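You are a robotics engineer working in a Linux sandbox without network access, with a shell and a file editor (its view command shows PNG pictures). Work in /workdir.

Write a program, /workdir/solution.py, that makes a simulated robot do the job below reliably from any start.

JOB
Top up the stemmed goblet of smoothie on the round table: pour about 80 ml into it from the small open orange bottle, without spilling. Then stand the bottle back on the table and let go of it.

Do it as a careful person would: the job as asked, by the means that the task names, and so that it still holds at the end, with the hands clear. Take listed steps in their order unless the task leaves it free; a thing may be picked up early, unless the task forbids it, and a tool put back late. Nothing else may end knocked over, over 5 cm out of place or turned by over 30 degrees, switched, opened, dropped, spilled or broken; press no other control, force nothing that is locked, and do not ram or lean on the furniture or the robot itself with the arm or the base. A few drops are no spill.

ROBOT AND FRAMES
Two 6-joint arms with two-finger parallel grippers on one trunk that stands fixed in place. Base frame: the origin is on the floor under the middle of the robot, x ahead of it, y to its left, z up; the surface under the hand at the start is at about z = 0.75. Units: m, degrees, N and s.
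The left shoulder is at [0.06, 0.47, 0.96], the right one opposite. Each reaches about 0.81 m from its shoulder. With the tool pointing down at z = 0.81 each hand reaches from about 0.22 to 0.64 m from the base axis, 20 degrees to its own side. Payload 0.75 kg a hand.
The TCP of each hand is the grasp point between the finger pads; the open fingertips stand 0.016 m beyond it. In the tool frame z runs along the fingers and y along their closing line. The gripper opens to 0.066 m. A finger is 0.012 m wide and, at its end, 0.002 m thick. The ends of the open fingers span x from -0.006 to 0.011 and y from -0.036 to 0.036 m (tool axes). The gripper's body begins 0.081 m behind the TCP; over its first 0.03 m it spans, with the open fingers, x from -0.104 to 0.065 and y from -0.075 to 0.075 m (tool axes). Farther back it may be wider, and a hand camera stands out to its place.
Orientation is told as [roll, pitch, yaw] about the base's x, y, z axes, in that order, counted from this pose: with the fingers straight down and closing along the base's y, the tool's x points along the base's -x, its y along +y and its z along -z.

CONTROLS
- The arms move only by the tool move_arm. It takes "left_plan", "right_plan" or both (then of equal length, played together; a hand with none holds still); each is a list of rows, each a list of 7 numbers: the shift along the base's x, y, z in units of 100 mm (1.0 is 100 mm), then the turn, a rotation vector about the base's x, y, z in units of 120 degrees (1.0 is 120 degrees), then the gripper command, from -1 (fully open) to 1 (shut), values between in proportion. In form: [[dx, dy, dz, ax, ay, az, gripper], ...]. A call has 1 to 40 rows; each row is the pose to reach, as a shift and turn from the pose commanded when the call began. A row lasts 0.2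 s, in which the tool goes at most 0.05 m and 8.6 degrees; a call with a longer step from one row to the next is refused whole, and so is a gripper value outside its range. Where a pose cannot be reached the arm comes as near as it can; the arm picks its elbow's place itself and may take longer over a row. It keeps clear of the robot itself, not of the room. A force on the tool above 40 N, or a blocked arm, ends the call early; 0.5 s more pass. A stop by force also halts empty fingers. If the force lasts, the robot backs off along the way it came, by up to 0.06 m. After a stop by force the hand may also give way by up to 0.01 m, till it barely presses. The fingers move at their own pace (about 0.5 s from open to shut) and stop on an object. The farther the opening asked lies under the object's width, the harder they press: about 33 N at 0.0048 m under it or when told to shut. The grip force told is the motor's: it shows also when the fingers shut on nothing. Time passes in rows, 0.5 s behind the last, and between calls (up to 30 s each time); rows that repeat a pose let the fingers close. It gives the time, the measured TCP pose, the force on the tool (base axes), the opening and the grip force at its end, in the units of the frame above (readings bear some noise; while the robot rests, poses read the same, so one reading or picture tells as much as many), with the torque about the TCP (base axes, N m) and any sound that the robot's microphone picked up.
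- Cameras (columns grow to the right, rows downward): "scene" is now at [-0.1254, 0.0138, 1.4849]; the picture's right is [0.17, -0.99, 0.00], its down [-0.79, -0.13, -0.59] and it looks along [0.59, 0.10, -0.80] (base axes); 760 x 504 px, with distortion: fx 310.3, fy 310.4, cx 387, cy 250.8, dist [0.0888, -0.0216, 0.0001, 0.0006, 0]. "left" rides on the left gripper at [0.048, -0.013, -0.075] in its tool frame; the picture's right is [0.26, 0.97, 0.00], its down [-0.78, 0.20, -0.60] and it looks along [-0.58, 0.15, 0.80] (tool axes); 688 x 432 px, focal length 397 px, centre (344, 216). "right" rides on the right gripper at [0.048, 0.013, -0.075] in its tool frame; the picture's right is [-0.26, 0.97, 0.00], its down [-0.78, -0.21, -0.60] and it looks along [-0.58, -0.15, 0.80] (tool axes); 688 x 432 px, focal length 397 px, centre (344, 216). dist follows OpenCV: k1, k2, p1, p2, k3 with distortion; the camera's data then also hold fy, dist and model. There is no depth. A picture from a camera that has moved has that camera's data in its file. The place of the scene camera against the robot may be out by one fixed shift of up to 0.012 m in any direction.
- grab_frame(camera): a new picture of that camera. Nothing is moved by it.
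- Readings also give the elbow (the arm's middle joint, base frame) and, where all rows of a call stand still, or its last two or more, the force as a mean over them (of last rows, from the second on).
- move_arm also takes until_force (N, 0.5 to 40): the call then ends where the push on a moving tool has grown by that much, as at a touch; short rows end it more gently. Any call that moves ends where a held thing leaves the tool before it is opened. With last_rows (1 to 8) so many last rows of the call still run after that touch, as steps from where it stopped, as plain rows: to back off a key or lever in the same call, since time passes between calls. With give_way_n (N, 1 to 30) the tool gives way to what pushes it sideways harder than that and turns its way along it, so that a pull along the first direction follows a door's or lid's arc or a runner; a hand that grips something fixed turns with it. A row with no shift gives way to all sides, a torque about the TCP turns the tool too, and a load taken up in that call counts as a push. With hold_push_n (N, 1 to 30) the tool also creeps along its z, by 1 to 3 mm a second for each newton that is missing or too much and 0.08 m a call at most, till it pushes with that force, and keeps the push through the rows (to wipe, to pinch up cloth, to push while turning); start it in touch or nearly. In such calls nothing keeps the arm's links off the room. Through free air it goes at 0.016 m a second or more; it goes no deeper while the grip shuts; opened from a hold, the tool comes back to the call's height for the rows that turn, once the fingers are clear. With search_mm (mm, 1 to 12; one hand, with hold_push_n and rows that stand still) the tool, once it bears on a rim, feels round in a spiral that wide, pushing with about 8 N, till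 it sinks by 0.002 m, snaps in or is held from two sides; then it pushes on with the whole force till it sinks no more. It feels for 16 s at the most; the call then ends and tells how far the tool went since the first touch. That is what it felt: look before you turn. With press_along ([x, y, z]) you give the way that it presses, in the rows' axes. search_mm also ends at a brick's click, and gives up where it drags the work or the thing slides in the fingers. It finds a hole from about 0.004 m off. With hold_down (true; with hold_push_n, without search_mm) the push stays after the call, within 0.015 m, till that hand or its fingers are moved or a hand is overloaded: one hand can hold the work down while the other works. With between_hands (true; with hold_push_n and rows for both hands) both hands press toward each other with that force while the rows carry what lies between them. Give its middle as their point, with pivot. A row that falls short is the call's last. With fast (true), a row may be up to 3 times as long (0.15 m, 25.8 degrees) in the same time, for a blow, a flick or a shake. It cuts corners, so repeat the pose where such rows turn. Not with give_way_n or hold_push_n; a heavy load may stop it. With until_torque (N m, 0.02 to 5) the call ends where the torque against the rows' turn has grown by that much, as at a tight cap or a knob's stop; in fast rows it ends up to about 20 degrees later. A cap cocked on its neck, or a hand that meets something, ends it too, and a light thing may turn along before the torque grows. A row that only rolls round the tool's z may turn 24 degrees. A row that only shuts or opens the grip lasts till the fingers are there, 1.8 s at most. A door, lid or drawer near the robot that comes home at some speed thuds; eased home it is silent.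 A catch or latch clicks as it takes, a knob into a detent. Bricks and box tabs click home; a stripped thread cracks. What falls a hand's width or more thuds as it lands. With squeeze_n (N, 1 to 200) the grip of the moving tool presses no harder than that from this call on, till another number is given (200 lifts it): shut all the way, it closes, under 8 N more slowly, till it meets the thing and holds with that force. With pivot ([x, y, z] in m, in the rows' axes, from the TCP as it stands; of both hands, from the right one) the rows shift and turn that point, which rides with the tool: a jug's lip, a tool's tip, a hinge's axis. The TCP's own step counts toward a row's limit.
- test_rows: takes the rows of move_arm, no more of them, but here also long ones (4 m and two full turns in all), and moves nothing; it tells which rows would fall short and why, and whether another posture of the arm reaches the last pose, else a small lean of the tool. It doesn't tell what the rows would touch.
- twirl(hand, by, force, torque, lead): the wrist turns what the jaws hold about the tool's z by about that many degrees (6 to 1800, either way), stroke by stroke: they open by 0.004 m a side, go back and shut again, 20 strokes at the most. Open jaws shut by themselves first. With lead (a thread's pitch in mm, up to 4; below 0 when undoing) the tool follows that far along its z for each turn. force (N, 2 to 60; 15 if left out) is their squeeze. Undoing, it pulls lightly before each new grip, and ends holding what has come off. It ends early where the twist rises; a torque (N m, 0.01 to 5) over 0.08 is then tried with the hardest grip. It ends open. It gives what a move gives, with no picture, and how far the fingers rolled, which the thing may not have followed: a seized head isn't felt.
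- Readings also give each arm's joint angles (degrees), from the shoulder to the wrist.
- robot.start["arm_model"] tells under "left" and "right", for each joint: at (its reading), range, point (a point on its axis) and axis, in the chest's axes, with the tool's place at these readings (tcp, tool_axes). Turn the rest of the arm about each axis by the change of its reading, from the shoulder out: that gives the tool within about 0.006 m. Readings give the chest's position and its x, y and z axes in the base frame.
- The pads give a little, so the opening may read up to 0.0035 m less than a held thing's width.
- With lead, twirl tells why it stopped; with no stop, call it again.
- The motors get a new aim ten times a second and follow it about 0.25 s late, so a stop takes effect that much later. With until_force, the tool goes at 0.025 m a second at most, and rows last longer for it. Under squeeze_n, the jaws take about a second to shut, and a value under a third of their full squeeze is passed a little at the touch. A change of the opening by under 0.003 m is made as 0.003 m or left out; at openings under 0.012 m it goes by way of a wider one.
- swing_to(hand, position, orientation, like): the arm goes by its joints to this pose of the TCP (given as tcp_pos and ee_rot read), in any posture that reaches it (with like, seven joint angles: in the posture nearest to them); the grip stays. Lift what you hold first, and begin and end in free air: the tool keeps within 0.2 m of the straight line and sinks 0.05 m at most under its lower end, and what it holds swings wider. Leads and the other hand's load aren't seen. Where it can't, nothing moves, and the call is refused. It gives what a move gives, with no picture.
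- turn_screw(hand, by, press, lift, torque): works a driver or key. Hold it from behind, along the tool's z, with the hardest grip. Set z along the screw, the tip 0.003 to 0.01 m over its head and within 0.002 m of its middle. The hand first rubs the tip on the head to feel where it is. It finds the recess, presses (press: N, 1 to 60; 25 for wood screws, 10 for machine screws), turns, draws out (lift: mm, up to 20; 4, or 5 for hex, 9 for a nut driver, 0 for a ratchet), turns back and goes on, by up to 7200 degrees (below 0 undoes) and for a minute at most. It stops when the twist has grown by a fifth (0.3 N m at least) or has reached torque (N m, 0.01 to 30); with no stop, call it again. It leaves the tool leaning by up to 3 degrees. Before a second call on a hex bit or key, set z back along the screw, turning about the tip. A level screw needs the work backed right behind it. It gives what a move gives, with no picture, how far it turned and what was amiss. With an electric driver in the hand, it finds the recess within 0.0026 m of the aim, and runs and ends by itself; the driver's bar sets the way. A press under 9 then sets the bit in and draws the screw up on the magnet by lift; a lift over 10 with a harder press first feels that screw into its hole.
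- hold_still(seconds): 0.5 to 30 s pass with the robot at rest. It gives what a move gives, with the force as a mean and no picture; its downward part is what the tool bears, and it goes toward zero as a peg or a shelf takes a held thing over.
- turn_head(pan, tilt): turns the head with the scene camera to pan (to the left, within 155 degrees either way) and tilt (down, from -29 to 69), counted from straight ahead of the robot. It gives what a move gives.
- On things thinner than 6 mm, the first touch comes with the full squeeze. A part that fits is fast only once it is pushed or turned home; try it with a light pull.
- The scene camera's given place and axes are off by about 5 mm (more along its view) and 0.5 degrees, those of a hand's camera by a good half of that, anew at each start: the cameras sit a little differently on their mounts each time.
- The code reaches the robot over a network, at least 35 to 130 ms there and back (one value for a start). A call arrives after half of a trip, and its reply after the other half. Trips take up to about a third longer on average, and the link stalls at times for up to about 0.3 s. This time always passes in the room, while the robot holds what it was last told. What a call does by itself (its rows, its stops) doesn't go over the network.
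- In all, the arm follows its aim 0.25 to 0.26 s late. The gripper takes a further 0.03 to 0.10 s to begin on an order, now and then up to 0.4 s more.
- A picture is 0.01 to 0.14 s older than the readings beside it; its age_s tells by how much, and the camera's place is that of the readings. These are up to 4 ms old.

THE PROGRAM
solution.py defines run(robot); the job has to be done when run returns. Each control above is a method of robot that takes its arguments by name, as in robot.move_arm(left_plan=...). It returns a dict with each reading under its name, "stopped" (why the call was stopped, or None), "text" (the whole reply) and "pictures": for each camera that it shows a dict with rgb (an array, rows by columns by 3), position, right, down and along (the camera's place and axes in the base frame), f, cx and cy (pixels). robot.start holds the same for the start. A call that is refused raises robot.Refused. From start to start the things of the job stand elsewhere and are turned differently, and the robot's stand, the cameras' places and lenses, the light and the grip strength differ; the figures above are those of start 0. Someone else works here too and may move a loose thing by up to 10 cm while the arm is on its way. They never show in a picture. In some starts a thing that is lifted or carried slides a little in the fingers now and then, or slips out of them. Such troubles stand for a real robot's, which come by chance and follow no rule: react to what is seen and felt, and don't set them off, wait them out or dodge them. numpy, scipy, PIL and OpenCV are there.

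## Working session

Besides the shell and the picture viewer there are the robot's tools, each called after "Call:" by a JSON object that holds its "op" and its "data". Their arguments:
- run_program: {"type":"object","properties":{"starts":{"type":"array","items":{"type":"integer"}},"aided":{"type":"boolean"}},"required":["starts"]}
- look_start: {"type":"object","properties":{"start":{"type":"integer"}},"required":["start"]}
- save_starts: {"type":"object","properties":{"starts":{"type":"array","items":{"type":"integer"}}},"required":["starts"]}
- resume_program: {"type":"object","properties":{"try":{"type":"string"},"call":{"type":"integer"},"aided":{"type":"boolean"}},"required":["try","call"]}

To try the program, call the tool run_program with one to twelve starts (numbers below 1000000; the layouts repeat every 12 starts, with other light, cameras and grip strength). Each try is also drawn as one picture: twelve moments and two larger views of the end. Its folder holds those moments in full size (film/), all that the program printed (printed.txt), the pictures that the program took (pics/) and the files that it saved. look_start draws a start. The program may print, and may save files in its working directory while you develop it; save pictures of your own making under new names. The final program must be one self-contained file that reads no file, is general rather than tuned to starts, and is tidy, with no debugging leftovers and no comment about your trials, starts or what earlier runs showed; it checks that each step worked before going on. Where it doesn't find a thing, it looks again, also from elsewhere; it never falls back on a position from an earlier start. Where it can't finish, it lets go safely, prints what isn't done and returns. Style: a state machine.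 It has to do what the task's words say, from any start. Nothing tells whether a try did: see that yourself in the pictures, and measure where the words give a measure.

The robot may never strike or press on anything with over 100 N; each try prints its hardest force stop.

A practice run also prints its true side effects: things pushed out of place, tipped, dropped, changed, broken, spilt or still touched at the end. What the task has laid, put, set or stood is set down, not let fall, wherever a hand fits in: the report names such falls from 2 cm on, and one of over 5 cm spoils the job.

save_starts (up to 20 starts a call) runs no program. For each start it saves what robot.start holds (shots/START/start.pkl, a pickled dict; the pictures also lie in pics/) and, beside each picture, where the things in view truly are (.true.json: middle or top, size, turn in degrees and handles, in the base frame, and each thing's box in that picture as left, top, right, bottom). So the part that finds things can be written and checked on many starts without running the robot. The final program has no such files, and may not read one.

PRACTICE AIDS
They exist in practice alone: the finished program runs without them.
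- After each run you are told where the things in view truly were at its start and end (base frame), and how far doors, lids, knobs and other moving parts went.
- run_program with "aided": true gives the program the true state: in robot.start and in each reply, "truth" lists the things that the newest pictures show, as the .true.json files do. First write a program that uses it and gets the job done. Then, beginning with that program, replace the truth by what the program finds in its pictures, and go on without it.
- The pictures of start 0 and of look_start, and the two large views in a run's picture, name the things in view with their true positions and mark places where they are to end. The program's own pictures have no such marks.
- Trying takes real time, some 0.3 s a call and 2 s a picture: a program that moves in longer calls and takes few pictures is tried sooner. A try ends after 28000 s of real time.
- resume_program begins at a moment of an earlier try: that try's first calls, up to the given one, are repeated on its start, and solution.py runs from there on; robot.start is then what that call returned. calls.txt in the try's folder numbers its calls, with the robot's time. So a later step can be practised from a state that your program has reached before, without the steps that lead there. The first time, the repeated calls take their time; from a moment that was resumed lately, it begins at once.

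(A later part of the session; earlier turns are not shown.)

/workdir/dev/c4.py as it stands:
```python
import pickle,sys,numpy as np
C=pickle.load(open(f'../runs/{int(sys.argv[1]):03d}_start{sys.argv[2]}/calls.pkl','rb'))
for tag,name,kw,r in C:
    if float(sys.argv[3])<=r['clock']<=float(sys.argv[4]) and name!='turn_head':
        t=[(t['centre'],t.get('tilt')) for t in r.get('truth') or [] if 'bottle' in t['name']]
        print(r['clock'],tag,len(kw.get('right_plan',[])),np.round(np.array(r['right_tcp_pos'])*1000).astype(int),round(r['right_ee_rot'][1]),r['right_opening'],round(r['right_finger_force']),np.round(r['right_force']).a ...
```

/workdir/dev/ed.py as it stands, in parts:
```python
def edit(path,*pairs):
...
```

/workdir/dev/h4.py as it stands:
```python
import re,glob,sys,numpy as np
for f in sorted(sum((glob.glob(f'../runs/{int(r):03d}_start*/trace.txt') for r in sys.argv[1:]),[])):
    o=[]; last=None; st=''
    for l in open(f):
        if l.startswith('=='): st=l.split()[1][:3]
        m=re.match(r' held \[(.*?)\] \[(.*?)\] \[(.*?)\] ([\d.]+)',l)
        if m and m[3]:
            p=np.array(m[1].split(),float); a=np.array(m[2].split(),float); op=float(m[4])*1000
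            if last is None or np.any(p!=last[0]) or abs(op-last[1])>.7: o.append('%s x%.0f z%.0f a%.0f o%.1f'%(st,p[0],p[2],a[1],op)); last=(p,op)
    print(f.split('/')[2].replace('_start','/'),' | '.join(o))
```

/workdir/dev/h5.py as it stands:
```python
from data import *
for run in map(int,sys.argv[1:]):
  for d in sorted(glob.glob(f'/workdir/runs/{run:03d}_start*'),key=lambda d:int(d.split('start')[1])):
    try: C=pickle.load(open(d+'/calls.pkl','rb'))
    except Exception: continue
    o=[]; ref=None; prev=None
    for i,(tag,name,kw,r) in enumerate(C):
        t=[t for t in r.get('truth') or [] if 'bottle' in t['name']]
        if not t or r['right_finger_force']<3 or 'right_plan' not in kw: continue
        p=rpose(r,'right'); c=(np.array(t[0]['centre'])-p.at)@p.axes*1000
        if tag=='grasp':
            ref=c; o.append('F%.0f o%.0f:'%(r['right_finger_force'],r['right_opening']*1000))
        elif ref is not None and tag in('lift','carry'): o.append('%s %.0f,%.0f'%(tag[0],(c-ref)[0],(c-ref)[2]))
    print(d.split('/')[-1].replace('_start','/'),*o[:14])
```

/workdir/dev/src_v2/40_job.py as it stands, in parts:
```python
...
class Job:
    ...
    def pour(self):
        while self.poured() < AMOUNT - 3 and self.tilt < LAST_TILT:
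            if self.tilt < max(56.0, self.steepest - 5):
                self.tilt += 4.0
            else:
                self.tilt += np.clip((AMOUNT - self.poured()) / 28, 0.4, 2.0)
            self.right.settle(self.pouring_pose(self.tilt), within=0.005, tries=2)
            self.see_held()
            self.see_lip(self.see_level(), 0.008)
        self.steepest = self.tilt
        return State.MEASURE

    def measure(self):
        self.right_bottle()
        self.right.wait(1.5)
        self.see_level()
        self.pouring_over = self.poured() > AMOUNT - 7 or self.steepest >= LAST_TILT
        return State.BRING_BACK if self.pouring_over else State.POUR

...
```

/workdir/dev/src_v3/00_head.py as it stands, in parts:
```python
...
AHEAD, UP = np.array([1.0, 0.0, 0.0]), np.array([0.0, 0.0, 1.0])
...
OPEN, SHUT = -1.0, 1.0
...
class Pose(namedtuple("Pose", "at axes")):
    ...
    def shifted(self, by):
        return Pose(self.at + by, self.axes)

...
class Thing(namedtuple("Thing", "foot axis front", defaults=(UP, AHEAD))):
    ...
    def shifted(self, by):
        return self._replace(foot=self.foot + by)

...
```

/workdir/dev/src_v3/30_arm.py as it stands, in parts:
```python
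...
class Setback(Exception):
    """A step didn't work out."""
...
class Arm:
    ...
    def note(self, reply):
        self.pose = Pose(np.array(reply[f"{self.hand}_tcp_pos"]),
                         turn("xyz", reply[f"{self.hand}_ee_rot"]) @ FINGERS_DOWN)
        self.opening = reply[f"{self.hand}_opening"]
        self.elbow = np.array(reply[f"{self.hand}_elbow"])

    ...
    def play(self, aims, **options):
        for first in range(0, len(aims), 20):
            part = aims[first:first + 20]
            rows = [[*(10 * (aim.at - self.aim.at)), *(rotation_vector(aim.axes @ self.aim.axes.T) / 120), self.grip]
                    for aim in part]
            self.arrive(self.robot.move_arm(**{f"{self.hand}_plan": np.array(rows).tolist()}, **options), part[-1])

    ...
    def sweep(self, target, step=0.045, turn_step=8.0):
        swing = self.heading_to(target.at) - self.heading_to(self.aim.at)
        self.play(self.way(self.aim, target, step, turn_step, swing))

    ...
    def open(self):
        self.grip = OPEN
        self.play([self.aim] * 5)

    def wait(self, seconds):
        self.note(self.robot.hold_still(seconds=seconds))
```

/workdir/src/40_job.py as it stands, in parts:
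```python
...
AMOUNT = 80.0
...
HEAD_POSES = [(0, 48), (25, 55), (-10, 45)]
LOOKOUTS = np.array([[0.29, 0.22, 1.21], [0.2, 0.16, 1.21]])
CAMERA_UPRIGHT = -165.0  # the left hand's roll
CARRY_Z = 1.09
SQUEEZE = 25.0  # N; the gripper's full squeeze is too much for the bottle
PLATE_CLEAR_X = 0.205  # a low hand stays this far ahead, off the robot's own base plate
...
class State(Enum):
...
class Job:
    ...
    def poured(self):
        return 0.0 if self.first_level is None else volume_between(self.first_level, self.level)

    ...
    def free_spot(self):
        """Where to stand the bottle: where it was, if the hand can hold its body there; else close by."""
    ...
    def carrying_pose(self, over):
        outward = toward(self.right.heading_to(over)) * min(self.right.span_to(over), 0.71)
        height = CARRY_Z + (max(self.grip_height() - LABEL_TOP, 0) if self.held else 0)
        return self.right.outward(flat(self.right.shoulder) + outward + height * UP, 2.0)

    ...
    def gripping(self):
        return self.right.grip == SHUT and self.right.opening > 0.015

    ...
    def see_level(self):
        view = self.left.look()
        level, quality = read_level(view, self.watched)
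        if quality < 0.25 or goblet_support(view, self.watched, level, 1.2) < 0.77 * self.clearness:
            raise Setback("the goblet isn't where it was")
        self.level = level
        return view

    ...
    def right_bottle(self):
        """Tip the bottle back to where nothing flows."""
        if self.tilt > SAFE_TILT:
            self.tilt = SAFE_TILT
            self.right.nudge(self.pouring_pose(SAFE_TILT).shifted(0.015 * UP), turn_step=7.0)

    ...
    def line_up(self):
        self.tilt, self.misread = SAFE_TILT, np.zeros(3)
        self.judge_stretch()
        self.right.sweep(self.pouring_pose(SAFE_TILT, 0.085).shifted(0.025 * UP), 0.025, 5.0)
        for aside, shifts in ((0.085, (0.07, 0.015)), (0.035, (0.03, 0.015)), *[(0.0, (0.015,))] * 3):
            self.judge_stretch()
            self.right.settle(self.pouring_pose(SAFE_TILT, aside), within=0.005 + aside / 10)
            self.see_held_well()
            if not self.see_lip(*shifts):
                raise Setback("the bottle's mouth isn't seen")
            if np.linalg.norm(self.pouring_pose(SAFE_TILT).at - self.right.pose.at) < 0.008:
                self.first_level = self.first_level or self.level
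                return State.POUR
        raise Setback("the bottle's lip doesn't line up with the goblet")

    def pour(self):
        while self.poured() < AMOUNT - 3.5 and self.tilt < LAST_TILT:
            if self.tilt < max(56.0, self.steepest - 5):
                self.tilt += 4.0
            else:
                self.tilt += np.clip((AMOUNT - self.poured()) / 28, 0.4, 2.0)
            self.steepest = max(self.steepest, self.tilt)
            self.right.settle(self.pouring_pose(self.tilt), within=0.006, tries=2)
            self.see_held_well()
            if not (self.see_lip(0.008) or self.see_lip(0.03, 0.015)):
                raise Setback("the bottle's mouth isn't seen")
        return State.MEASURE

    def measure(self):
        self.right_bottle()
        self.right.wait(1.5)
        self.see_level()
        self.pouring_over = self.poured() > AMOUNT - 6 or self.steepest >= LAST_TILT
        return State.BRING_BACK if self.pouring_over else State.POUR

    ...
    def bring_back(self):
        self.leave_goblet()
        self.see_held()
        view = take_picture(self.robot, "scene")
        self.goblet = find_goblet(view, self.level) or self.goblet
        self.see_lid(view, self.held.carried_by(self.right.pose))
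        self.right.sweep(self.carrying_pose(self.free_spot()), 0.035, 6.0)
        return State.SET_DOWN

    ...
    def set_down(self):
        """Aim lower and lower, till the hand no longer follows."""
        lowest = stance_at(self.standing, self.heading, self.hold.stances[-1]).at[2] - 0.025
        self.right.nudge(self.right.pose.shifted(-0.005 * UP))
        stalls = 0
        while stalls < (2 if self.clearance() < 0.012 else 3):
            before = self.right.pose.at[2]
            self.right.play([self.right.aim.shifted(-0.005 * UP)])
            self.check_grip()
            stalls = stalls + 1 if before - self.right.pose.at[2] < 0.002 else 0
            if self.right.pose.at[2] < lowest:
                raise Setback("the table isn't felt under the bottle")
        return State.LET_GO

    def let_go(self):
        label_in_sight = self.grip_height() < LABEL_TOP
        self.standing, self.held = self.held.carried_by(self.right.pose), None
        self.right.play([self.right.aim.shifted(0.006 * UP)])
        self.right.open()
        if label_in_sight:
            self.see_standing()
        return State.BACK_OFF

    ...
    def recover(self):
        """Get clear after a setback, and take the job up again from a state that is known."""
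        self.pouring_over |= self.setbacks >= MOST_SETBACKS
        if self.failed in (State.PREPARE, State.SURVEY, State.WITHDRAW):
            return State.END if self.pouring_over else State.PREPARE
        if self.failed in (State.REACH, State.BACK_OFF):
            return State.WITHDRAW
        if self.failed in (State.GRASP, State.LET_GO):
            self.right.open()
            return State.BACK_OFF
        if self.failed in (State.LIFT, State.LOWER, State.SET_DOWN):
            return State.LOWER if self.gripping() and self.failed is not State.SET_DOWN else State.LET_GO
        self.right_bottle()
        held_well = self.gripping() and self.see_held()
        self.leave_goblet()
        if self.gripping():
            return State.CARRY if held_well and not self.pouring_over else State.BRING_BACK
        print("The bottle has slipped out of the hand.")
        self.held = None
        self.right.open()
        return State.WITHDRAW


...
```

```bash
cd /workdir/dev && python3 h4.py 33 | sed 's/ o[0-9.]*//g' | cut -c1-420; python3 h5.py 33; for s in 26 32; do python3 c4.py 33 $s 150 400 | grep -m1 -A22 "lower" | cut -c1-110; echo; done;  grep -c "== lift" ../runs/033_start{10,34,3}/trace.txt
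```

```text
033/10 lif x-2 z-0 a-13 | lin x8 z-1 a-11 | bri x14 z1 a-11
033/12 lif x-2 z2 a-14 | lin x3 z3 a-18 | bri x-2 z3 a-18
033/25 lif x23 z9 a-25 | lif x23 z9 a-25 | lif x23 z11 a-24 | low x21 z10 a-26 | low x23 z9 a-28 | lif x-4 z0 a-14 | car x-4 z-2 a-15 | pou x-3 z-3 a-12 | pou x-2 z-3 a-15 | bri x-6 z-6 a-17
033/26 lif x3 z-1 a-12 | car x13 z1 a-12 | lin x17 z1 a-11 | lin x21 z2 a-11 | pou x15 z6 a-18 | pou x10 z7 a-25 | bri x5 z8 a-25
033/3 lif x-2 z3 a-14 | lif x-1 z-0 a-15 | bri x-7 z-1 a-15
033/32 lif x-7 z1 a-15 | lif x-3 z1 a-19 | lif x0 z1 a-22 | lif x4 z2 a-24 | car x14 z0 a-28 | pou x13 z0 a-30 | rec x13 z0 a-30 | bri x20 z-1 a-27
033/34 lif x0 z-1 a-13 | lif x-5 z2 a-14 | car x3 z-3 a-14 | pou x-5 z-5 a-15
033/8 lif x-4 z2 a-14 | lin x-4 z2 a-14 | bri x-12 z-4 a-14
033/3 F23 o51: l 1,-0 l -0,0 l -0,0 l -1,1 l 2,-1 c -0,-2 c -1,-2
033/8 F22 o30: F22 o30: F20 o50: l 0,0 l -1,-1 l -0,-1 l -0,-1 l 1,2 c 3,2 c 3,3
033/10 F22 o50: l 1,-0 l -0,1 l 0,0 l 1,0 l -0,-0 c 0,4
033/12 F24 o51: l -1,0 l 0,-0 l -0,-0 l -1,-1 l 1,2 c 4,3
033/25 F21 o51: l 28,5 l 27,6 l 27,6 l 28,5 F22 o50: l -0,-0 l -0,-1 l 0,-1 l -0,-0 l 1,-0 c 5,-7 c 5,-7
033/26 F22 o50: l 6,-2 l 6,-3 l 5,-2 l 4,-2 l 12,4 c 16,10 c 17,10
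033/32 F22 o30: l 1,-0 F21 o51: l -0,-0 l -1,-0 l 5,-1 l 8,-2 l 12,1 c 23,-1 c 23,-1
033/34 F21 o50: l 0,-0 l -0,-1 l 0,-1 l 1,-1 l 1,-1 c 3,-0


../runs/033_start10/trace.txt:4
../runs/033_start34/trace.txt:4
../runs/033_start3/trace.txt:4
```

```bash
cd /workdir/dev && python3 c4.py 33 26 0 400 | grep "lower\|set_down\|let_go\|back_off" | cut -c1-110; echo; python3 c4.py 33 32 100 400 | grep "lower\|set_down\|let_go\|back_off" | cut -c1-110; echo;  python3 c4.py 33 8 30 50 | cut -c1-110; grep "^==" ../runs/033_start10/trace.txt | tr '\n' ' '; grep " lip" ../runs/033_start10/trace.txt | awk '{printf "%s/%s:%s  ", $5,$6,$8}'
```

```text
157.7 set_down 2 [ 304  -77 1062] -85 0.0495 19 [0 1 6] ([0.316, -0.088, 1.046], 5)  
158.5 set_down 1 [ 304  -77 1058] -85 0.0495 19 [0 2 6] ([0.315, -0.088, 1.041], 5)  
159.2 set_down 1 [ 304  -76 1053] -85 0.0495 19 [0 2 7] ([0.316, -0.087, 1.036], 5)  
160.0 set_down 1 [ 304  -77 1048] -85 0.0495 18 [1 0 6] ([0.316, -0.088, 1.031], 5)  
160.8 set_down 1 [ 305  -77 1044] -85 0.0495 19 [-1  1  6] ([0.317, -0.088, 1.027], 5)  
161.6 set_down 1 [ 305  -77 1038] -85 0.0495 20 [-1  2  7] ([0.316, -0.088, 1.022], 5)  
162.3 set_down 1 [ 305  -78 1033] -85 0.0495 19 [0 2 7] ([0.316, -0.089, 1.017], 5)  
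163.1 set_down 1 [ 305  -77 1028] -85 0.0495 19 [1 1 6] ([0.317, -0.088, 1.011], 5)  
163.9 set_down 1 [ 305  -77 1023] -85 0.0495 19 [2 1 7] ([0.317, -0.088, 1.006], 5)  
164.7 set_down 1 [ 305  -77 1018] -85 0.0495 19 [2 1 7] ([0.317, -0.088, 1.002], 5)  
165.4 set_down 1 [ 305  -77 1012] -85 0.0495 19 [0 3 6] ([0.317, -0.088, 0.996], 5)  
166.2 set_down 1 [ 305  -77 1008] -85 0.0495 18 [1 2 7] ([0.317, -0.088, 0.991], 5)  
167.0 set_down 1 [ 305  -78 1003] -85 0.0495 19 [2 1 7] ([0.317, -0.089, 0.987], 5)  
167.8 set_down 1 [305 -77 998] -85 0.0495 19 [1 1 6] ([0.317, -0.089, 0.982], 5)  
168.6 set_down 1 [305 -77 992] -85 0.0495 18 [0 3 7] ([0.318, -0.088, 0.976], 5)  
169.3 set_down 1 [306 -77 987] -85 0.0495 19 [1 3 7] ([0.318, -0.088, 0.971], 5)  
170.1 set_down 1 [306 -77 983] -85 0.0495 19 [1 1 7] ([0.318, -0.088, 0.966], 5)  
170.9 set_down 1 [306 -77 977] -85 0.0495 19 [2 2 5] ([0.318, -0.088, 0.961], 5)  
171.7 set_down 1 [306 -77 972] -85 0.0495 20 [3 0 7] ([0.318, -0.089, 0.956], 5)  
172.5 set_down 1 [306 -77 967] -85 0.0495 19 [0 1 7] ([0.318, -0.089, 0.951], 5)  
173.2 set_down 1 [306 -77 963] -85 0.0495 18 [4 2 6] ([0.318, -0.089, 0.947], 5)  
174.0 set_down 1 [306 -77 958] -85 0.0495 19 [2 2 7] ([0.318, -0.089, 0.942], 5)  
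174.8 set_down 1 [306 -77 953] -85 0.0495 19 [2 2 6] ([0.318, -0.089, 0.937], 5)  
175.6 set_down 1 [306 -77 948] -85 0.0495 19 [2 2 6] ([0.318, -0.088, 0.932], 5)  
176.3 set_down 1 [306 -77 944] -85 0.0495 19 [4 1 6] ([0.318, -0.089, 0.927], 5)  
177.1 set_down 1 [306 -77 938] -85 0.0495 19 [2 1 6] ([0.318, -0.089, 0.922], 5)  
177.9 set_down 1 [305 -77 933] -85 0.0495 19 [2 0 6] ([0.318, -0.089, 0.917], 5)  
178.7 set_down 1 [305 -78 927] -85 0.0495 18 [0 0 6] ([0.317, -0.089, 0.911], 5)  
179.5 set_down 1 [305 -78 922] -85 0.0495 18 [-1  0  7] ([0.317, -0.09, 0.906], 5)  
180.2 set_down 1 [304 -78 916] -85 0.0495 19 [-2 -2  7] ([0.317, -0.09, 0.9], 5)  
181.0 set_down 1 [304 -79 912] -85 0.0495 19 [-2 -3  7] ([0.317, -0.09, 0.896], 5)  
181.8 set_down 1 [303 -79 905] -84 0.0495 19 [-4 -5  8] ([0.316, -0.091, 0.889], 4)  
182.6 set_down 1 [303 -80 901] -84 0.0495 18 [-4 -6  8] ([0.316, -0.091, 0.885], 4)  
183.4 set_down 1 [303 -80 896] -84 0.0495 18 [-4 -6  8] ([0.316, -0.092, 0.88], 4)  
184.1 set_down 1 [303 -81 890] -84 0.0495 19 [-3 -7  7] ([0.315, -0.092, 0.874], 4)  
184.9 set_down 1 [304 -80 885] -84 0.0495 19 [-4 -8  9] ([0.316, -0.092, 0.869], 4)  
185.7 set_down 1 [303 -81 880] -84 0.0495 18 [-3 -7  9] ([0.316, -0.092, 0.864], 4)  
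186.5 set_down 1 [303 -80 876] -84 0.0495 19 [-2 -6 10] ([0.316, -0.092, 0.86], 4)  
187.2 set_down 1 [303 -80 870] -84 0.0495 19 [-4 -6  8] ([0.316, -0.092, 0.854], 4)  
188.0 set_down 1 [303 -80 865] -84 0.0495 19 [-3 -5  8] ([0.316, -0.092, 0.849], 4)  
188.8 set_down 1 [303 -80 860] -84 0.0495 19 [-4 -4  9] ([0.316, -0.092, 0.844], 4)  
189.6 set_down 1 [303 -80 855] -84 0.0495 19 [-6 -4 10] ([0.316, -0.092, 0.839], 4)  
190.3 set_down 1 [304 -80 850] -84 0.0495 18 [-4 -5 10] ([0.316, -0.091, 0.834], 4)  
191.1 set_down 1 [303 -80 846] -84 0.0495 19 [-3 -6 10] ([0.316, -0.092, 0.83], 4)  
191.9 set_down 1 [303 -80 841] -84 0.0495 19 [-4 -5 11] ([0.316, -0.091, 0.825], 4)  
192.7 set_down 1 [304 -78 841] -85 0.0495 19 [-3 -5 13] ([0.317, -0.09, 0.825], 3)  
193.5 set_down 1 [305 -78 840] -86 0.0495 20 [-4 -6 16] ([0.318, -0.089, 0.825], 3)  
194.2 set_down 1 [305 -78 840] -86 0.0495 19 [-2 -5 15] ([0.318, -0.089, 0.825], 3)  
195.0 let_go 1 [305 -78 840] -86 0.0495 19 [ 1 -1 -1] ([0.318, -0.089, 0.825], 3)  
196.6 let_go 5 [304 -78 837] -85 0.0655 0 [ 3  2 -2] ([0.321, -0.089, 0.824], 0)  
198.3 back_off 11 [304 -79 832] -84 0.0655 0 [-4 -4  8] ([0.321, -0.089, 0.824], 0)  

190.4 set_down 2 [ 270  146 1051] -84 0.0479 19 [2 4 4] ([0.275, 0.13, 1.042], 23)  
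191.1 set_down 1 [ 271  146 1046] -84 0.0479 19 [1 4 5] ([0.276, 0.131, 1.036], 23)  
191.8 set_down 1 [ 271  146 1040] -84 0.0479 19 [2 5 4] ([0.276, 0.13, 1.031], 23)  
192.6 set_down 1 [ 270  146 1035] -84 0.0479 18 [0 6 4] ([0.276, 0.13, 1.026], 23)  
193.4 set_down 1 [ 270  146 1031] -84 0.0479 19 [0 5 5] ([0.276, 0.13, 1.022], 23)  
194.2 set_down 1 [ 271  146 1026] -84 0.0479 19 [2 4 4] ([0.277, 0.13, 1.017], 23)  
194.9 set_down 1 [ 272  146 1021] -84 0.0479 19 [3 6 4] ([0.277, 0.13, 1.012], 23)  
195.7 set_down 1 [ 272  145 1016] -84 0.0479 19 [1 5 5] ([0.277, 0.13, 1.007], 23)  
196.4 set_down 1 [ 272  146 1010] -84 0.0479 19 [2 5 4] ([0.277, 0.13, 1.001], 23)  
197.2 set_down 1 [ 272  146 1005] -84 0.0479 19 [2 5 4] ([0.278, 0.13, 0.996], 23)  
197.9 set_down 1 [ 272  146 1000] -84 0.0479 18 [4 5 4] ([0.278, 0.13, 0.991], 23)  
198.7 set_down 1 [272 145 995] -84 0.0479 19 [2 5 5] ([0.277, 0.129, 0.986], 23)  
199.5 set_down 1 [271 145 990] -84 0.0479 19 [2 5 4] ([0.277, 0.129, 0.981], 23)  
200.2 set_down 1 [272 145 984] -84 0.0479 19 [2 4 4] ([0.278, 0.129, 0.975], 23)  
200.9 set_down 1 [272 145 979] -84 0.0479 19 [2 5 4] ([0.278, 0.129, 0.97], 23)  
201.7 set_down 1 [271 145 973] -84 0.0479 19 [2 3 4] ([0.278, 0.129, 0.964], 23)  
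202.4 set_down 1 [271 145 970] -84 0.0479 19 [1 5 4] ([0.278, 0.129, 0.96], 23)  
203.2 set_down 1 [271 145 964] -84 0.0479 18 [2 3 3] ([0.278, 0.129, 0.954], 23)  
203.9 set_down 1 [271 145 958] -84 0.0479 19 [2 3 3] ([0.278, 0.129, 0.949], 23)  
204.7 set_down 1 [271 145 953] -84 0.0479 19 [1 1 4] ([0.278, 0.129, 0.944], 23)  
205.4 set_down 1 [271 144 949] -84 0.0479 19 [3 4 3] ([0.278, 0.129, 0.94], 23)  
206.2 set_down 1 [271 144 944] -84 0.0479 19 [1 6 4] ([0.278, 0.128, 0.935], 23)  
207.1 set_down 1 [271 144 940] -84 0.0479 19 [2 6 4] ([0.278, 0.128, 0.931], 23)  
207.8 set_down 1 [270 144 932] -84 0.0479 19 [0 0 4] ([0.277, 0.128, 0.923], 23)  
208.6 set_down 1 [270 144 926] -84 0.0479 19 [-1 -1  4] ([0.277, 0.128, 0.917], 23)  
209.3 set_down 1 [270 144 923] -84 0.0479 19 [0 0 4] ([0.277, 0.128, 0.913], 23)  
210.1 set_down 1 [270 143 920] -84 0.0479 19 [2 5 4] ([0.277, 0.127, 0.91], 23)  
210.8 set_down 1 [270 142 911] -84 0.0479 19 [-1 -4  4] ([0.277, 0.126, 0.902], 23)  
211.6 set_down 1 [270 142 904] -84 0.0479 19 [-3 -8  4] ([0.277, 0.126, 0.895], 23)  
212.3 set_down 1 [270 142 900] -84 0.0479 19 [-3 -7  5] ([0.277, 0.126, 0.891], 23)  
213.1 set_down 1 [270 141 893] -83 0.0479 19 [ -5 -14   6] ([0.277, 0.125, 0.884], 22)  
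213.8 set_down 1 [270 141 888] -83 0.0479 19 [ -5 -14   5] ([0.277, 0.125, 0.879], 22)  
214.5 set_down 1 [270 140 883] -83 0.0479 19 [ -4 -12   6] ([0.277, 0.124, 0.874], 22)  
215.4 set_down 1 [270 140 879] -83 0.0479 19 [ -5 -12   6] ([0.277, 0.124, 0.87], 22)  
216.1 set_down 1 [269 140 873] -83 0.0479 19 [ -4 -14   5] ([0.276, 0.124, 0.864], 22)  
216.9 set_down 1 [269 140 868] -83 0.0479 18 [ -5 -15   6] ([0.276, 0.123, 0.86], 22)  
217.6 set_down 1 [269 139 863] -83 0.0479 18 [ -5 -16   6] ([0.276, 0.123, 0.854], 22)  
218.4 set_down 1 [269 139 858] -83 0.0479 18 [ -6 -16   6] ([0.276, 0.123, 0.849], 22)  
219.1 set_down 1 [269 140 852] -83 0.0479 19 [ -5 -14   7] ([0.277, 0.124, 0.844], 22)  
219.8 set_down 1 [269 139 848] -83 0.0479 19 [ -5 -16   7] ([0.276, 0.123, 0.839], 22)  
220.6 set_down 1 [269 139 843] -83 0.0479 18 [ -4 -15   7] ([0.276, 0.123, 0.834], 22)  
221.3 set_down 1 [269 139 838] -83 0.0479 19 [ -4 -15   8] ([0.276, 0.123, 0.829], 22)  
222.1 set_down 1 [269 140 835] -84 0.0479 19 [ -5 -15   8] ([0.277, 0.124, 0.826], 22)  
222.8 set_down 1 [269 140 835] -84 0.0479 19 [ -4 -12   8] ([0.277, 0.124, 0.826], 22)  
223.6 let_go 1 [269 140 835] -84 0.0479 19 [ 0 -1 -2] ([0.277, 0.125, 0.826], 22)  
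225.1 let_go 5 [269 140 836] -84 0.0659 0 [-1  0  0] ([0.266, 0.114, 0.824], 33)  
228.6 back_off 11 [276 121 835] -76 0.0659 0 [ -9 -13  10] ([0.284, 0.094, 0.819], 45)  
229.6 back_off 2 [276 119 831] -76 0.0659 0 [1 4 4] ([0.285, 0.092, 0.818], 46)  
231.1 back_off 5 [284  81 822] -77 0.0659 0 [  8  12 -15] ([0.293, 0.074, 0.811], 57)  
232.9 back_off 6 [287  32 831] -73 0.0659 0 [  8  10 -12] ([0.296, 0.06, 0.777], 91)  

30.8 grasp 2 [195 105 881] -59 0.066 0 [ -6 -15   4] ([0.217, 0.135, 0.824], 0)  
32.4 grasp 5 [206 146 881] -59 0.066 0 [ -7 -16   4] ([0.217, 0.135, 0.824], 0)  
35.3 grasp 7 [207 147 881] -59 0.0296 22 [ -5 -12   4] ([0.215, 0.136, 0.825], 2)  
36.7 lift 4 [207 148 906] -59 0.0309 0 [-3  1 -5] ([0.216, 0.137, 0.825], 2)  
37.8 lower 5 [209 151 909] -59 0.0 1 [ 2  8 -4] ([0.215, 0.136, 0.824], 0) stopped in row 2 (right hand): the 
38.5 let_go 1 [210 150 908] -59 0.0 1 [ 2 10 -6] ([0.215, 0.136, 0.824], 0)  
40.5 let_go 5 [210 149 908] -59 0.066 0 [ 2  8 -6] ([0.215, 0.136, 0.824], 0)  
42.1 back_off 5 [197 112 930] -61 0.066 0 [ 6 18 -6] ([0.215, 0.136, 0.824], 0)  
43.2 back_off 3 [194 108 909] -60 0.066 0 [3 4 4] ([0.215, 0.136, 0.824], 0)  
44.8 back_off 5 [184  67 904] -56 0.066 0 [ 5 15 -7] ([0.215, 0.136, 0.824], 0)  
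46.1 back_off 4 [173  37 902] -56 0.066 0 [ 3 16 -6] ([0.215, 0.136, 0.824], 0)  
48.1 withdraw 7 [ 172   39 1079] -86 0.066 0 [-1  1 -7] ([0.215, 0.136, 0.824], 0)  
== prepare 0.0 == survey 10.0 == reach 11.3 == grasp 19.6 == lift 34.6 == lift 36.8 == lift 39.1 == lift 41.7 == carry 47.2 == watch 52.4 == line_up 63.0 == pour 78.0 == measure 135.7 == pour 142.5 == measure 205.3 == pour 212.4 == measure 282.3 == bring_back 289.2 == set_down 304.6 == let_go 342.0 == back_off 344.6 == withdraw 351.2 == survey 356.8 45.0/45.0:0.0  45.0/44.9:0.0  45.0/45.0:0.0  49.0/48.8:-0.4  53.0/52.7:-0.4  57.0/56.5:0.4  59.0/58.8:0.4  61.0/60.4:0.0  63.0/62.5:0.0  65.0/64.4:-0.4  67.0/66.6:0.4  69.0/68.4:0.0  71.0/70.3:-0.8  73.0/72.5:-1.7  75.0/74.4:-0.8  77.0/76.3:-0.8  79.0/77.8:-0.8  81.0/80.7:0.4  83.0/82.2:14.3  85.0/83.8:28.3  86.8/86.0:44.3  88.1/87.4:58.7  88.9/87.9:68.0  89.3/88.4:72.4  89.7/88.6:76.8  49.0/48.5:71.4  53.0/52.7:71.4  57.0/56.1:71.4  61.0/60.8:71.4  65.0/65.0:71.9  69.0/68.1:71.9  73.0/72.3:71.4  77.0/76.4:71.9  81.0/80.4:71.9  85.0/83.8:72.4  85.4/84.5:72.4  85.8/84.8:72.4  86.2/85.3:72.4  86.6/85.7:72.9  87.0/85.9:72.9  87.4/86.5:72.9  87.8/86.8:73.4  88.2/87.5:72.9  88.6/87.5:72.4  89.0/87.7:71.9  89.4/88.6:79.3  49.0/48.2:73.9  53.0/53.0:73.9  57.0/56.0:73.9  61.0/60.9:72.9  65.0/64.4:72.9  69.0/68.6:72.9  73.0/72.1:72.9  77.0/76.4:72.9  81.0/79.9:72.9  85.0/84.6:73.4  85.4/84.5:73.4  85.8/85.1:73.4  86.2/85.3:73.4  86.6/85.8:73.4  87.0/86.0:73.4  87.4/86.3:72.9  87.8/86.9:72.9  88.2/87.1:73.4  88.6/87.7:72.9  89.0/88.0:72.9  89.4/88.3:73.4  89.8/88.5:79.8  
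```

```bash
cd /workdir/dev && python3 - <<'E'
import pickle,glob,numpy as np
for d in sorted(glob.glob('../runs/033*')+glob.glob('../runs/031*')+glob.glob('../runs/025*')):
    C=pickle.load(open(d+'/calls.pkl','rb')); o=[]; last=None; grip=-1
    for tag,name,kw,r in C:
        if 'right_plan' in kw: grip=kw['right_plan'][-1][6]
        if grip<0: last=None; continue
        v=(r['right_opening']*1000,r['right_finger_force'])
        if last is None or abs(v[0]-last[0])>.6 or abs(v[1]-last[1])>2: o.append('%s %.1f/%.0f'%(tag[:4],*v)); last=v
    print(d[8:].replace('_start','/'),*o)
E
python3 c4.py 33 8 70 90 | cut -c1-150
```

```text
025/20  30.7/10 sq12 30.1/15 sq16 29.8/18 sq24 29.1/25 sq28 27.9/29
025/6  50.7/9 sq12 49.9/14 sq16 49.1/18 sq24 48.1/24 sq28 47.3/32
025/8  30.4/10 sq12 0.0/26 sq12 30.2/10 sq12 30.9/0 sq12 0.0/21 sq12 30.2/10 sq12 51.2/9 sq12 50.4/13 sq16 49.7/12 sq16 49.4/15 sq16 48.9/18 sq24 48.1/24 sq28 46.8/28
025/9  52.2/9 sq12 51.6/8 sq12 50.2/8 sq12 49.8/10 sq12 52.2/10 sq12 50.2/9 sq12 49.6/10 sq12 49.2/15 sq16 48.4/19 sq24 47.8/25 sq28 47.4/32 sq31 50.2/10 sq12 49.6/10 sq12 52.2/9 sq12 51.6/14 sq16 49.6/13 sq16 48.8/18 sq24 48.2/18 sq24 47.6/24 sq28 47.2/31
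031/10 gras 49.3/32 set_ 48.7/29
031/12 gras 51.2/24
031/15 gras 50.5/21 carr 49.8/19
031/24 gras 50.3/32
031/25 gras 48.8/29 carr 21.5/33 reco 20.5/33 brin 0.0/23
031/28 gras 50.5/33
031/3 gras 51.2/22 carr 49.6/20 gras 51.6/22 set_ 32.8/23 set_ 32.0/22
031/32 gras 30.8/23 lift 29.5/20 set_ 29.2/25 gras 49.7/30 carr 46.4/28 pour 45.7/32 brin 44.8/30
033/10 gras 49.8/22 meas 49.3/19
033/12 gras 50.9/24
033/25 gras 51.0/21 lift 53.2/0 lift 50.0/20 lowe 49.0/24 gras 50.3/22 carr 49.5/18 meas 48.8/25 brin 48.0/22 set_ 47.3/20
033/26 gras 50.3/22 lift 49.5/19
033/3 gras 50.8/23 lift 49.6/20
033/32 gras 29.5/22 set_ 28.8/23 gras 51.1/21 carr 48.8/22 reco 48.1/20
033/34 gras 49.9/21 pour 49.5/19
033/8 gras 29.6/22 lift 30.9/0 lowe 0.0/1 gras 29.9/22 lift 32.0/0 lowe 0.0/14 gras 50.4/20 line 49.1/24
70.7 grasp 5 [182  61 871] -54 0.066 0 [ -5 -14   4] ([0.215, 0.136, 0.824], 0)  
71.7 grasp 2 [182  63 872] -54 0.066 0 [ -3 -16   4] ([0.215, 0.136, 0.824], 0)  
74.0 grasp 5 [191 106 879] -57 0.066 0 [ -6 -13   6] ([0.215, 0.136, 0.824], 0)  
75.2 grasp 2 [194 107 881] -58 0.066 0 [ -5 -11   2] ([0.215, 0.136, 0.824], 0)  
76.7 grasp 5 [204 147 879] -58 0.066 0 [ -7 -15   5] ([0.215, 0.136, 0.824], 0)  
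79.8 grasp 7 [207 148 879] -58 0.0299 22 [-4 -9  4] ([0.213, 0.137, 0.824], 0)  
81.2 lift 4 [207 149 904] -58 0.032 0 [-2  2 -4] ([0.217, 0.141, 0.825], 3)  
84.2 lower 5 [255 150 911] -58 0.0 14 [ 1 -2  4] ([0.263, 0.135, 0.824], 3) stopped in row 5 (right hand): the held thing left 
84.9 let_go 1 [254 150 911] -58 0.0 15 [ 2  5 -4] ([0.263, 0.135, 0.824], 3)  
86.9 let_go 5 [254 150 911] -58 0.066 0 [ 1  4 -2] ([0.276, 0.129, 0.826], 11)  
88.5 back_off 5 [241 112 919] -58 0.066 0 [ 7 15 -8] ([0.272, 0.134, 0.824], 0)  
```

```bash
cd /workdir/dev && python3 - <<'E'
from ed import edit
edit('../src/30_arm.py',('''        self.opening = reply[f"{self.hand}_opening"]
''','''        self.opening, self.grip_force = reply[f"{self.hand}_opening"], reply[f"{self.hand}_finger_force"]
'''))
edit('../src/40_job.py',("SQUEEZE = 25.0","SQUEEZE = 30.0"),("[[0.29, 0.22, 1.21], [0.2, 0.16, 1.21]]","[[0.3, 0.21, 1.19], [0.205, 0.15, 1.19]]"),
("self.right.grip == SHUT and self.right.opening > 0.015","self.right.grip_force > 5 and self.right.opening > 0.015"),
("""        self.right.sweep(self.carrying_pose(self.free_spot()), 0.035, 6.0)
        return State.SET_DOWN""","""        self.right.sweep(self.carrying_pose(self.free_spot()), 0.035, 6.0)
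        return State.LOWER"""),
("""        self.right.play([self.right.aim.shifted(0.006 * UP)])
        self.right.open()""","""        self.right.open()"""),
("""under the bottle")
""","""under the bottle")
        self.right.play([self.right.aim.shifted(0.006 * UP)])
"""),
("self.poured() < AMOUNT - 3.5 and","self.poured() < AMOUNT - 3 and"),
("""                raise Setback("the bottle's mouth isn't seen")
        return State.MEASURE""","""                raise Setback("the bottle's mouth isn't seen")
            if abs(self.poured() - AMOUNT) < 3:
                self.right.wait(1.0)
                self.see_level()
        return State.MEASURE"""),
("AMOUNT - 6 or","AMOUNT - 7 or"),
("""        if self.failed in (State.LIFT, State.LOWER, State.SET_DOWN):
            return State.LOWER if self.gripping() and self.failed is not State.SET_DOWN else State.LET_GO
        self.right_bottle()
""","""        if self.failed is State.SET_DOWN:
            return State.LET_GO
        self.right_bottle()
        self.right.wait(0.5)  # for a second reading of the grip
        if self.failed in (State.LIFT, State.LOWER):
            return State.LOWER if self.gripping() else State.LET_GO
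"""))
E
cd .. && ./build.sh spy trace && sed -n '/def lower/,$p' src/40_job.py
```

```text
    def lower(self):
        spot = self.free_spot()
        heading = self.free_heading(spot, self.hold)
        self.heading = self.heading if heading is None else heading
        self.standing, self.bottle = self.standing.shifted(spot - self.bottle.foot), Thing(spot)
        self.see_held()
        if self.clearance() > 0.07:
            self.right.sweep(self.placing_pose(0.065), 0.03, 6.0)
            self.see_held()
        if self.clearance() > 0.02 or self.hold is BY_NECK:
            self.right.settle(self.placing_pose(0.03), within=0.006)
        return State.SET_DOWN

    def set_down(self):
        """Aim lower and lower, till the hand no longer follows."""
        lowest = stance_at(self.standing, self.heading, self.hold.stances[-1]).at[2] - 0.025
        self.right.nudge(self.right.pose.shifted(-0.005 * UP))
        stalls = 0
        while stalls < (2 if self.clearance() < 0.012 else 3):
            before = self.right.pose.at[2]
            self.right.play([self.right.aim.shifted(-0.005 * UP)])
            self.check_grip()
            stalls = stalls + 1 if before - self.right.pose.at[2] < 0.002 else 0
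            if self.right.pose.at[2] < lowest:
                raise Setback("the table isn't felt under the bottle")
        self.right.play([self.right.aim.shifted(0.006 * UP)])
        return State.LET_GO

    def let_go(self):
        label_in_sight = self.grip_height() < LABEL_TOP
        self.standing, self.held = self.held.carried_by(self.right.pose), None
        self.right.open()
        if label_in_sight:
            self.see_standing()
        return State.BACK_OFF

    def back_off(self):
        *targets, gripped = (stance_at(self.standing, self.heading, stance) for stance in self.hold.stances)
        higher = max(self.right.pose.at[2] - gripped.at[2], 0)
        for target in reversed(targets):
            if (self.right.pose.at - target.at) @ toward(self.heading) > 0.01:
                self.right.settle(target.shifted(higher * UP), within=0.008)
        return State.WITHDRAW

    def withdraw(self):
        self.right.sweep(self.carrying_pose(self.right.aim.at))
        self.right.sweep(self.right.outward(PARKED["right"], 0.0))
        return State.SURVEY

    def recover(self):
        """Get clear after a setback, and take the job up again from a state that is known."""
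        self.pouring_over |= self.setbacks >= MOST_SETBACKS
        if self.failed in (State.PREPARE, State.SURVEY, State.WITHDRAW):
            return State.END if self.pouring_over else State.PREPARE
        if self.failed in (State.REACH, State.BACK_OFF):
            return State.WITHDRAW
        if self.failed in (State.GRASP, State.LET_GO):
            self.right.open()
            return State.BACK_OFF
        if self.failed is State.SET_DOWN:
            return State.LET_GO
        self.right_bottle()
        self.right.wait(0.5)  # for a second reading of the grip
        if self.failed in (State.LIFT, State.LOWER):
            return State.LOWER if self.gripping() else State.LET_GO
        held_well = self.gripping() and self.see_held()
        self.leave_goblet()
        if self.gripping():
            return State.CARRY if held_well and not self.pouring_over else State.BRING_BACK
        print("The bottle has slipped out of the hand.")
        self.held = None
        self.right.open()
        return State.WITHDRAW


def run(robot):
    Job(robot).run()
```

Call:
{"op": "run_program", "data": {"starts": [3,25,10,32,12,26,20,8], "aided": true}}

```text
start 3: the program ran to its end; ended at 549 s after 410 calls; force stops 0; side effects: none; picture: runs/034_start3/film.png
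truly, at the start (base frame, m): smoothie bottle middle [0.351, -0.075, 0.824], turned 43.0 degrees; goblet middle [0.654, -0.142, 0.837], turned 84.0 degrees; lid middle [0.28, 0.18, 0.757], turned -90.0 degrees
truly, at the end (base frame, m): smoothie bottle middle [0.333, -0.083, 0.824], turned 83.0 degrees; goblet middle [0.654, -0.139, 0.837], turned 84.0 degrees; placemat middle [0.651, 0.42, 0.752], its own corners [[0.415, 0.589, 0.753], [0.409, 0.273, 0.755], [0.872, 0.261, 0.756], [0.878, 0.577, 0.751]], 100% lying open; lid middle [0.28, 0.18, 0.757], turned -90.0 degrees
LINE_UP: the goblet isn't where it was
POUR: the bottle has slid too far in the fingers
LINE_UP: the bottle has slid too far in the fingers
LIFT: the bottle has slid too far in the fingers
Poured about 79 ml.

start 25: the program ran to its end; ended at 207 s after 158 calls; force stops 0; side effects: none; picture: runs/034_start25/film.png
truly, at the start (base frame, m): smoothie bottle middle [0.346, 0.039, 0.824], turned 55.0 degrees; goblet middle [0.655, -0.119, 0.837], turned 84.0 degrees; lid middle [0.38, 0.23, 0.757], turned -90.0 degrees
truly, at the end (base frame, m): smoothie bottle middle [0.34, 0.034, 0.824], turned 59.0 degrees; goblet middle [0.655, -0.119, 0.837], turned 84.0 degrees; lid middle [0.38, 0.23, 0.757], turned -90.0 degrees; placemat middle [0.751, 0.47, 0.752], its own corners [[0.515, 0.639, 0.753], [0.509, 0.323, 0.755], [0.972, 0.311, 0.756], [0.978, 0.627, 0.751]], 100% lying open
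Poured about 82 ml.

start 10: the program ran to its end; ended at 209 s after 177 calls; force stops 0; side effects: none; picture: runs/034_start10/film.png
truly, at the start (base frame, m): smoothie bottle middle [0.406, 0.0, 0.824], turned -131.0 degrees; goblet middle [0.569, 0.04, 0.838], turned -142.0 degrees; lid middle [0.38, 0.28, 0.757], turned -90.0 degrees
truly, at the end (base frame, m): smoothie bottle middle [0.409, 0.006, 0.824], turned -128.0 degrees; goblet middle [0.569, 0.04, 0.838], turned -142.0 degrees; lid middle [0.38, 0.28, 0.757], turned -90.0 degrees; placemat middle [0.751, 0.521, 0.752], its own corners [[0.515, 0.689, 0.753], [0.509, 0.373, 0.755], [0.972, 0.362, 0.756], [0.978, 0.677, 0.751]], 100% lying open
Poured about 76 ml.

start 32: the program ran to its end; ended at 365 s after 274 calls; force stops 0; side effects: none; picture: runs/034_start32/film.png
truly, at the start (base frame, m): smoothie bottle middle [0.217, 0.135, 0.824], turned -8.0 degrees; goblet middle [0.591, 0.029, 0.837], turned -74.0 degrees; lid middle [0.28, 0.28, 0.757], turned -90.0 degrees
truly, at the end (base frame, m): smoothie bottle middle [0.254, 0.149, 0.824], turned -4.0 degrees; goblet middle [0.591, 0.029, 0.837], turned -74.0 degrees; placemat middle [0.651, 0.521, 0.752], its own corners [[0.415, 0.689, 0.753], [0.409, 0.373, 0.755], [0.872, 0.362, 0.756], [0.878, 0.677, 0.751]], 100% lying open; lid middle [0.28, 0.28, 0.757], turned -90.0 degrees
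LOWER: the bottle isn't in the hand
!! lower move_arm stopped in row 5 (right hand): the held thing left the tool; the commanded pose is now the measured one []
LOWER: the right arm didn't get there: stopped in row 5 (right hand): the held thing left the tool; the commanded pose is now the measured one
Poured about 80 ml.

start 12: the program ran to its end; ended at 203 s after 164 calls; force stops 0; side effects: none; picture: runs/034_start12/film.png
truly, at the start (base frame, m): smoothie bottle middle [0.277, 0.074, 0.824], turned 114.0 degrees; goblet middle [0.457, -0.046, 0.838], turned 37.0 degrees; lid middle [0.28, 0.28, 0.757], turned -90.0 degrees
truly, at the end (base frame, m): smoothie bottle middle [0.277, 0.077, 0.824], turned 115.0 degrees; goblet middle [0.457, -0.046, 0.838], turned 37.0 degrees; placemat middle [0.651, 0.52, 0.752], its own corners [[0.415, 0.689, 0.753], [0.409, 0.373, 0.755], [0.872, 0.361, 0.756], [0.878, 0.677, 0.751]], 100% lying open; lid middle [0.28, 0.28, 0.757], turned -90.0 degrees
Poured about 85 ml.

start 26: the program ran to its end; ended at 200 s after 160 calls; force stops 0; side effects: none; picture: runs/034_start26/film.png
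truly, at the start (base frame, m): smoothie bottle middle [0.312, -0.076, 0.824], turned -94.0 degrees; goblet middle [0.526, -0.167, 0.837], turned 176.0 degrees
truly, at the end (base frame, m): smoothie bottle middle [0.315, -0.078, 0.824], turned -94.0 degrees; goblet middle [0.526, -0.167, 0.837], turned 176.0 degrees; placemat middle [0.651, 0.421, 0.752], its own corners [[0.415, 0.589, 0.753], [0.409, 0.273, 0.755], [0.872, 0.262, 0.756], [0.878, 0.577, 0.751]], 100% lying open
Poured about 81 ml.

start 20: the program ran to its end; ended at 280 s after 227 calls; force stops 0; side effects: none; picture: runs/034_start20/film.png
truly, at the start (base frame, m): smoothie bottle middle [0.217, 0.135, 0.824], turned -8.0 degrees; goblet middle [0.591, 0.029, 0.837], turned -74.0 degrees; lid middle [0.28, 0.28, 0.757], turned -90.0 degrees
truly, at the end (base frame, m): smoothie bottle middle [0.282, 0.139, 0.824], turned -13.0 degrees; goblet middle [0.591, 0.029, 0.837], turned -74.0 degrees; placemat middle [0.651, 0.52, 0.752], its own corners [[0.415, 0.689, 0.753], [0.409, 0.373, 0.755], [0.872, 0.361, 0.756], [0.878, 0.677, 0.751]], 100% lying open; lid middle [0.28, 0.28, 0.757], turned -90.0 degrees
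Poured about 83 ml.

start 8: the program ran to its end; ended at 276 s after 226 calls; force stops 0; side effects: none; picture: runs/034_start8/film.png
truly, at the start (base frame, m): smoothie bottle middle [0.217, 0.135, 0.824], turned -8.0 degrees; goblet middle [0.591, 0.029, 0.837], turned -74.0 degrees; lid middle [0.28, 0.28, 0.757], turned -90.0 degrees
truly, at the end (base frame, m): smoothie bottle middle [0.255, 0.168, 0.824], turned -5.0 degrees; goblet middle [0.591, 0.029, 0.837], turned -74.0 degrees; placemat middle [0.651, 0.52, 0.752], its own corners [[0.415, 0.689, 0.753], [0.409, 0.373, 0.755], [0.872, 0.361, 0.756], [0.878, 0.677, 0.751]], 100% lying open; lid middle [0.28, 0.28, 0.757], turned -90.0 degrees
Poured about 79 ml.
```

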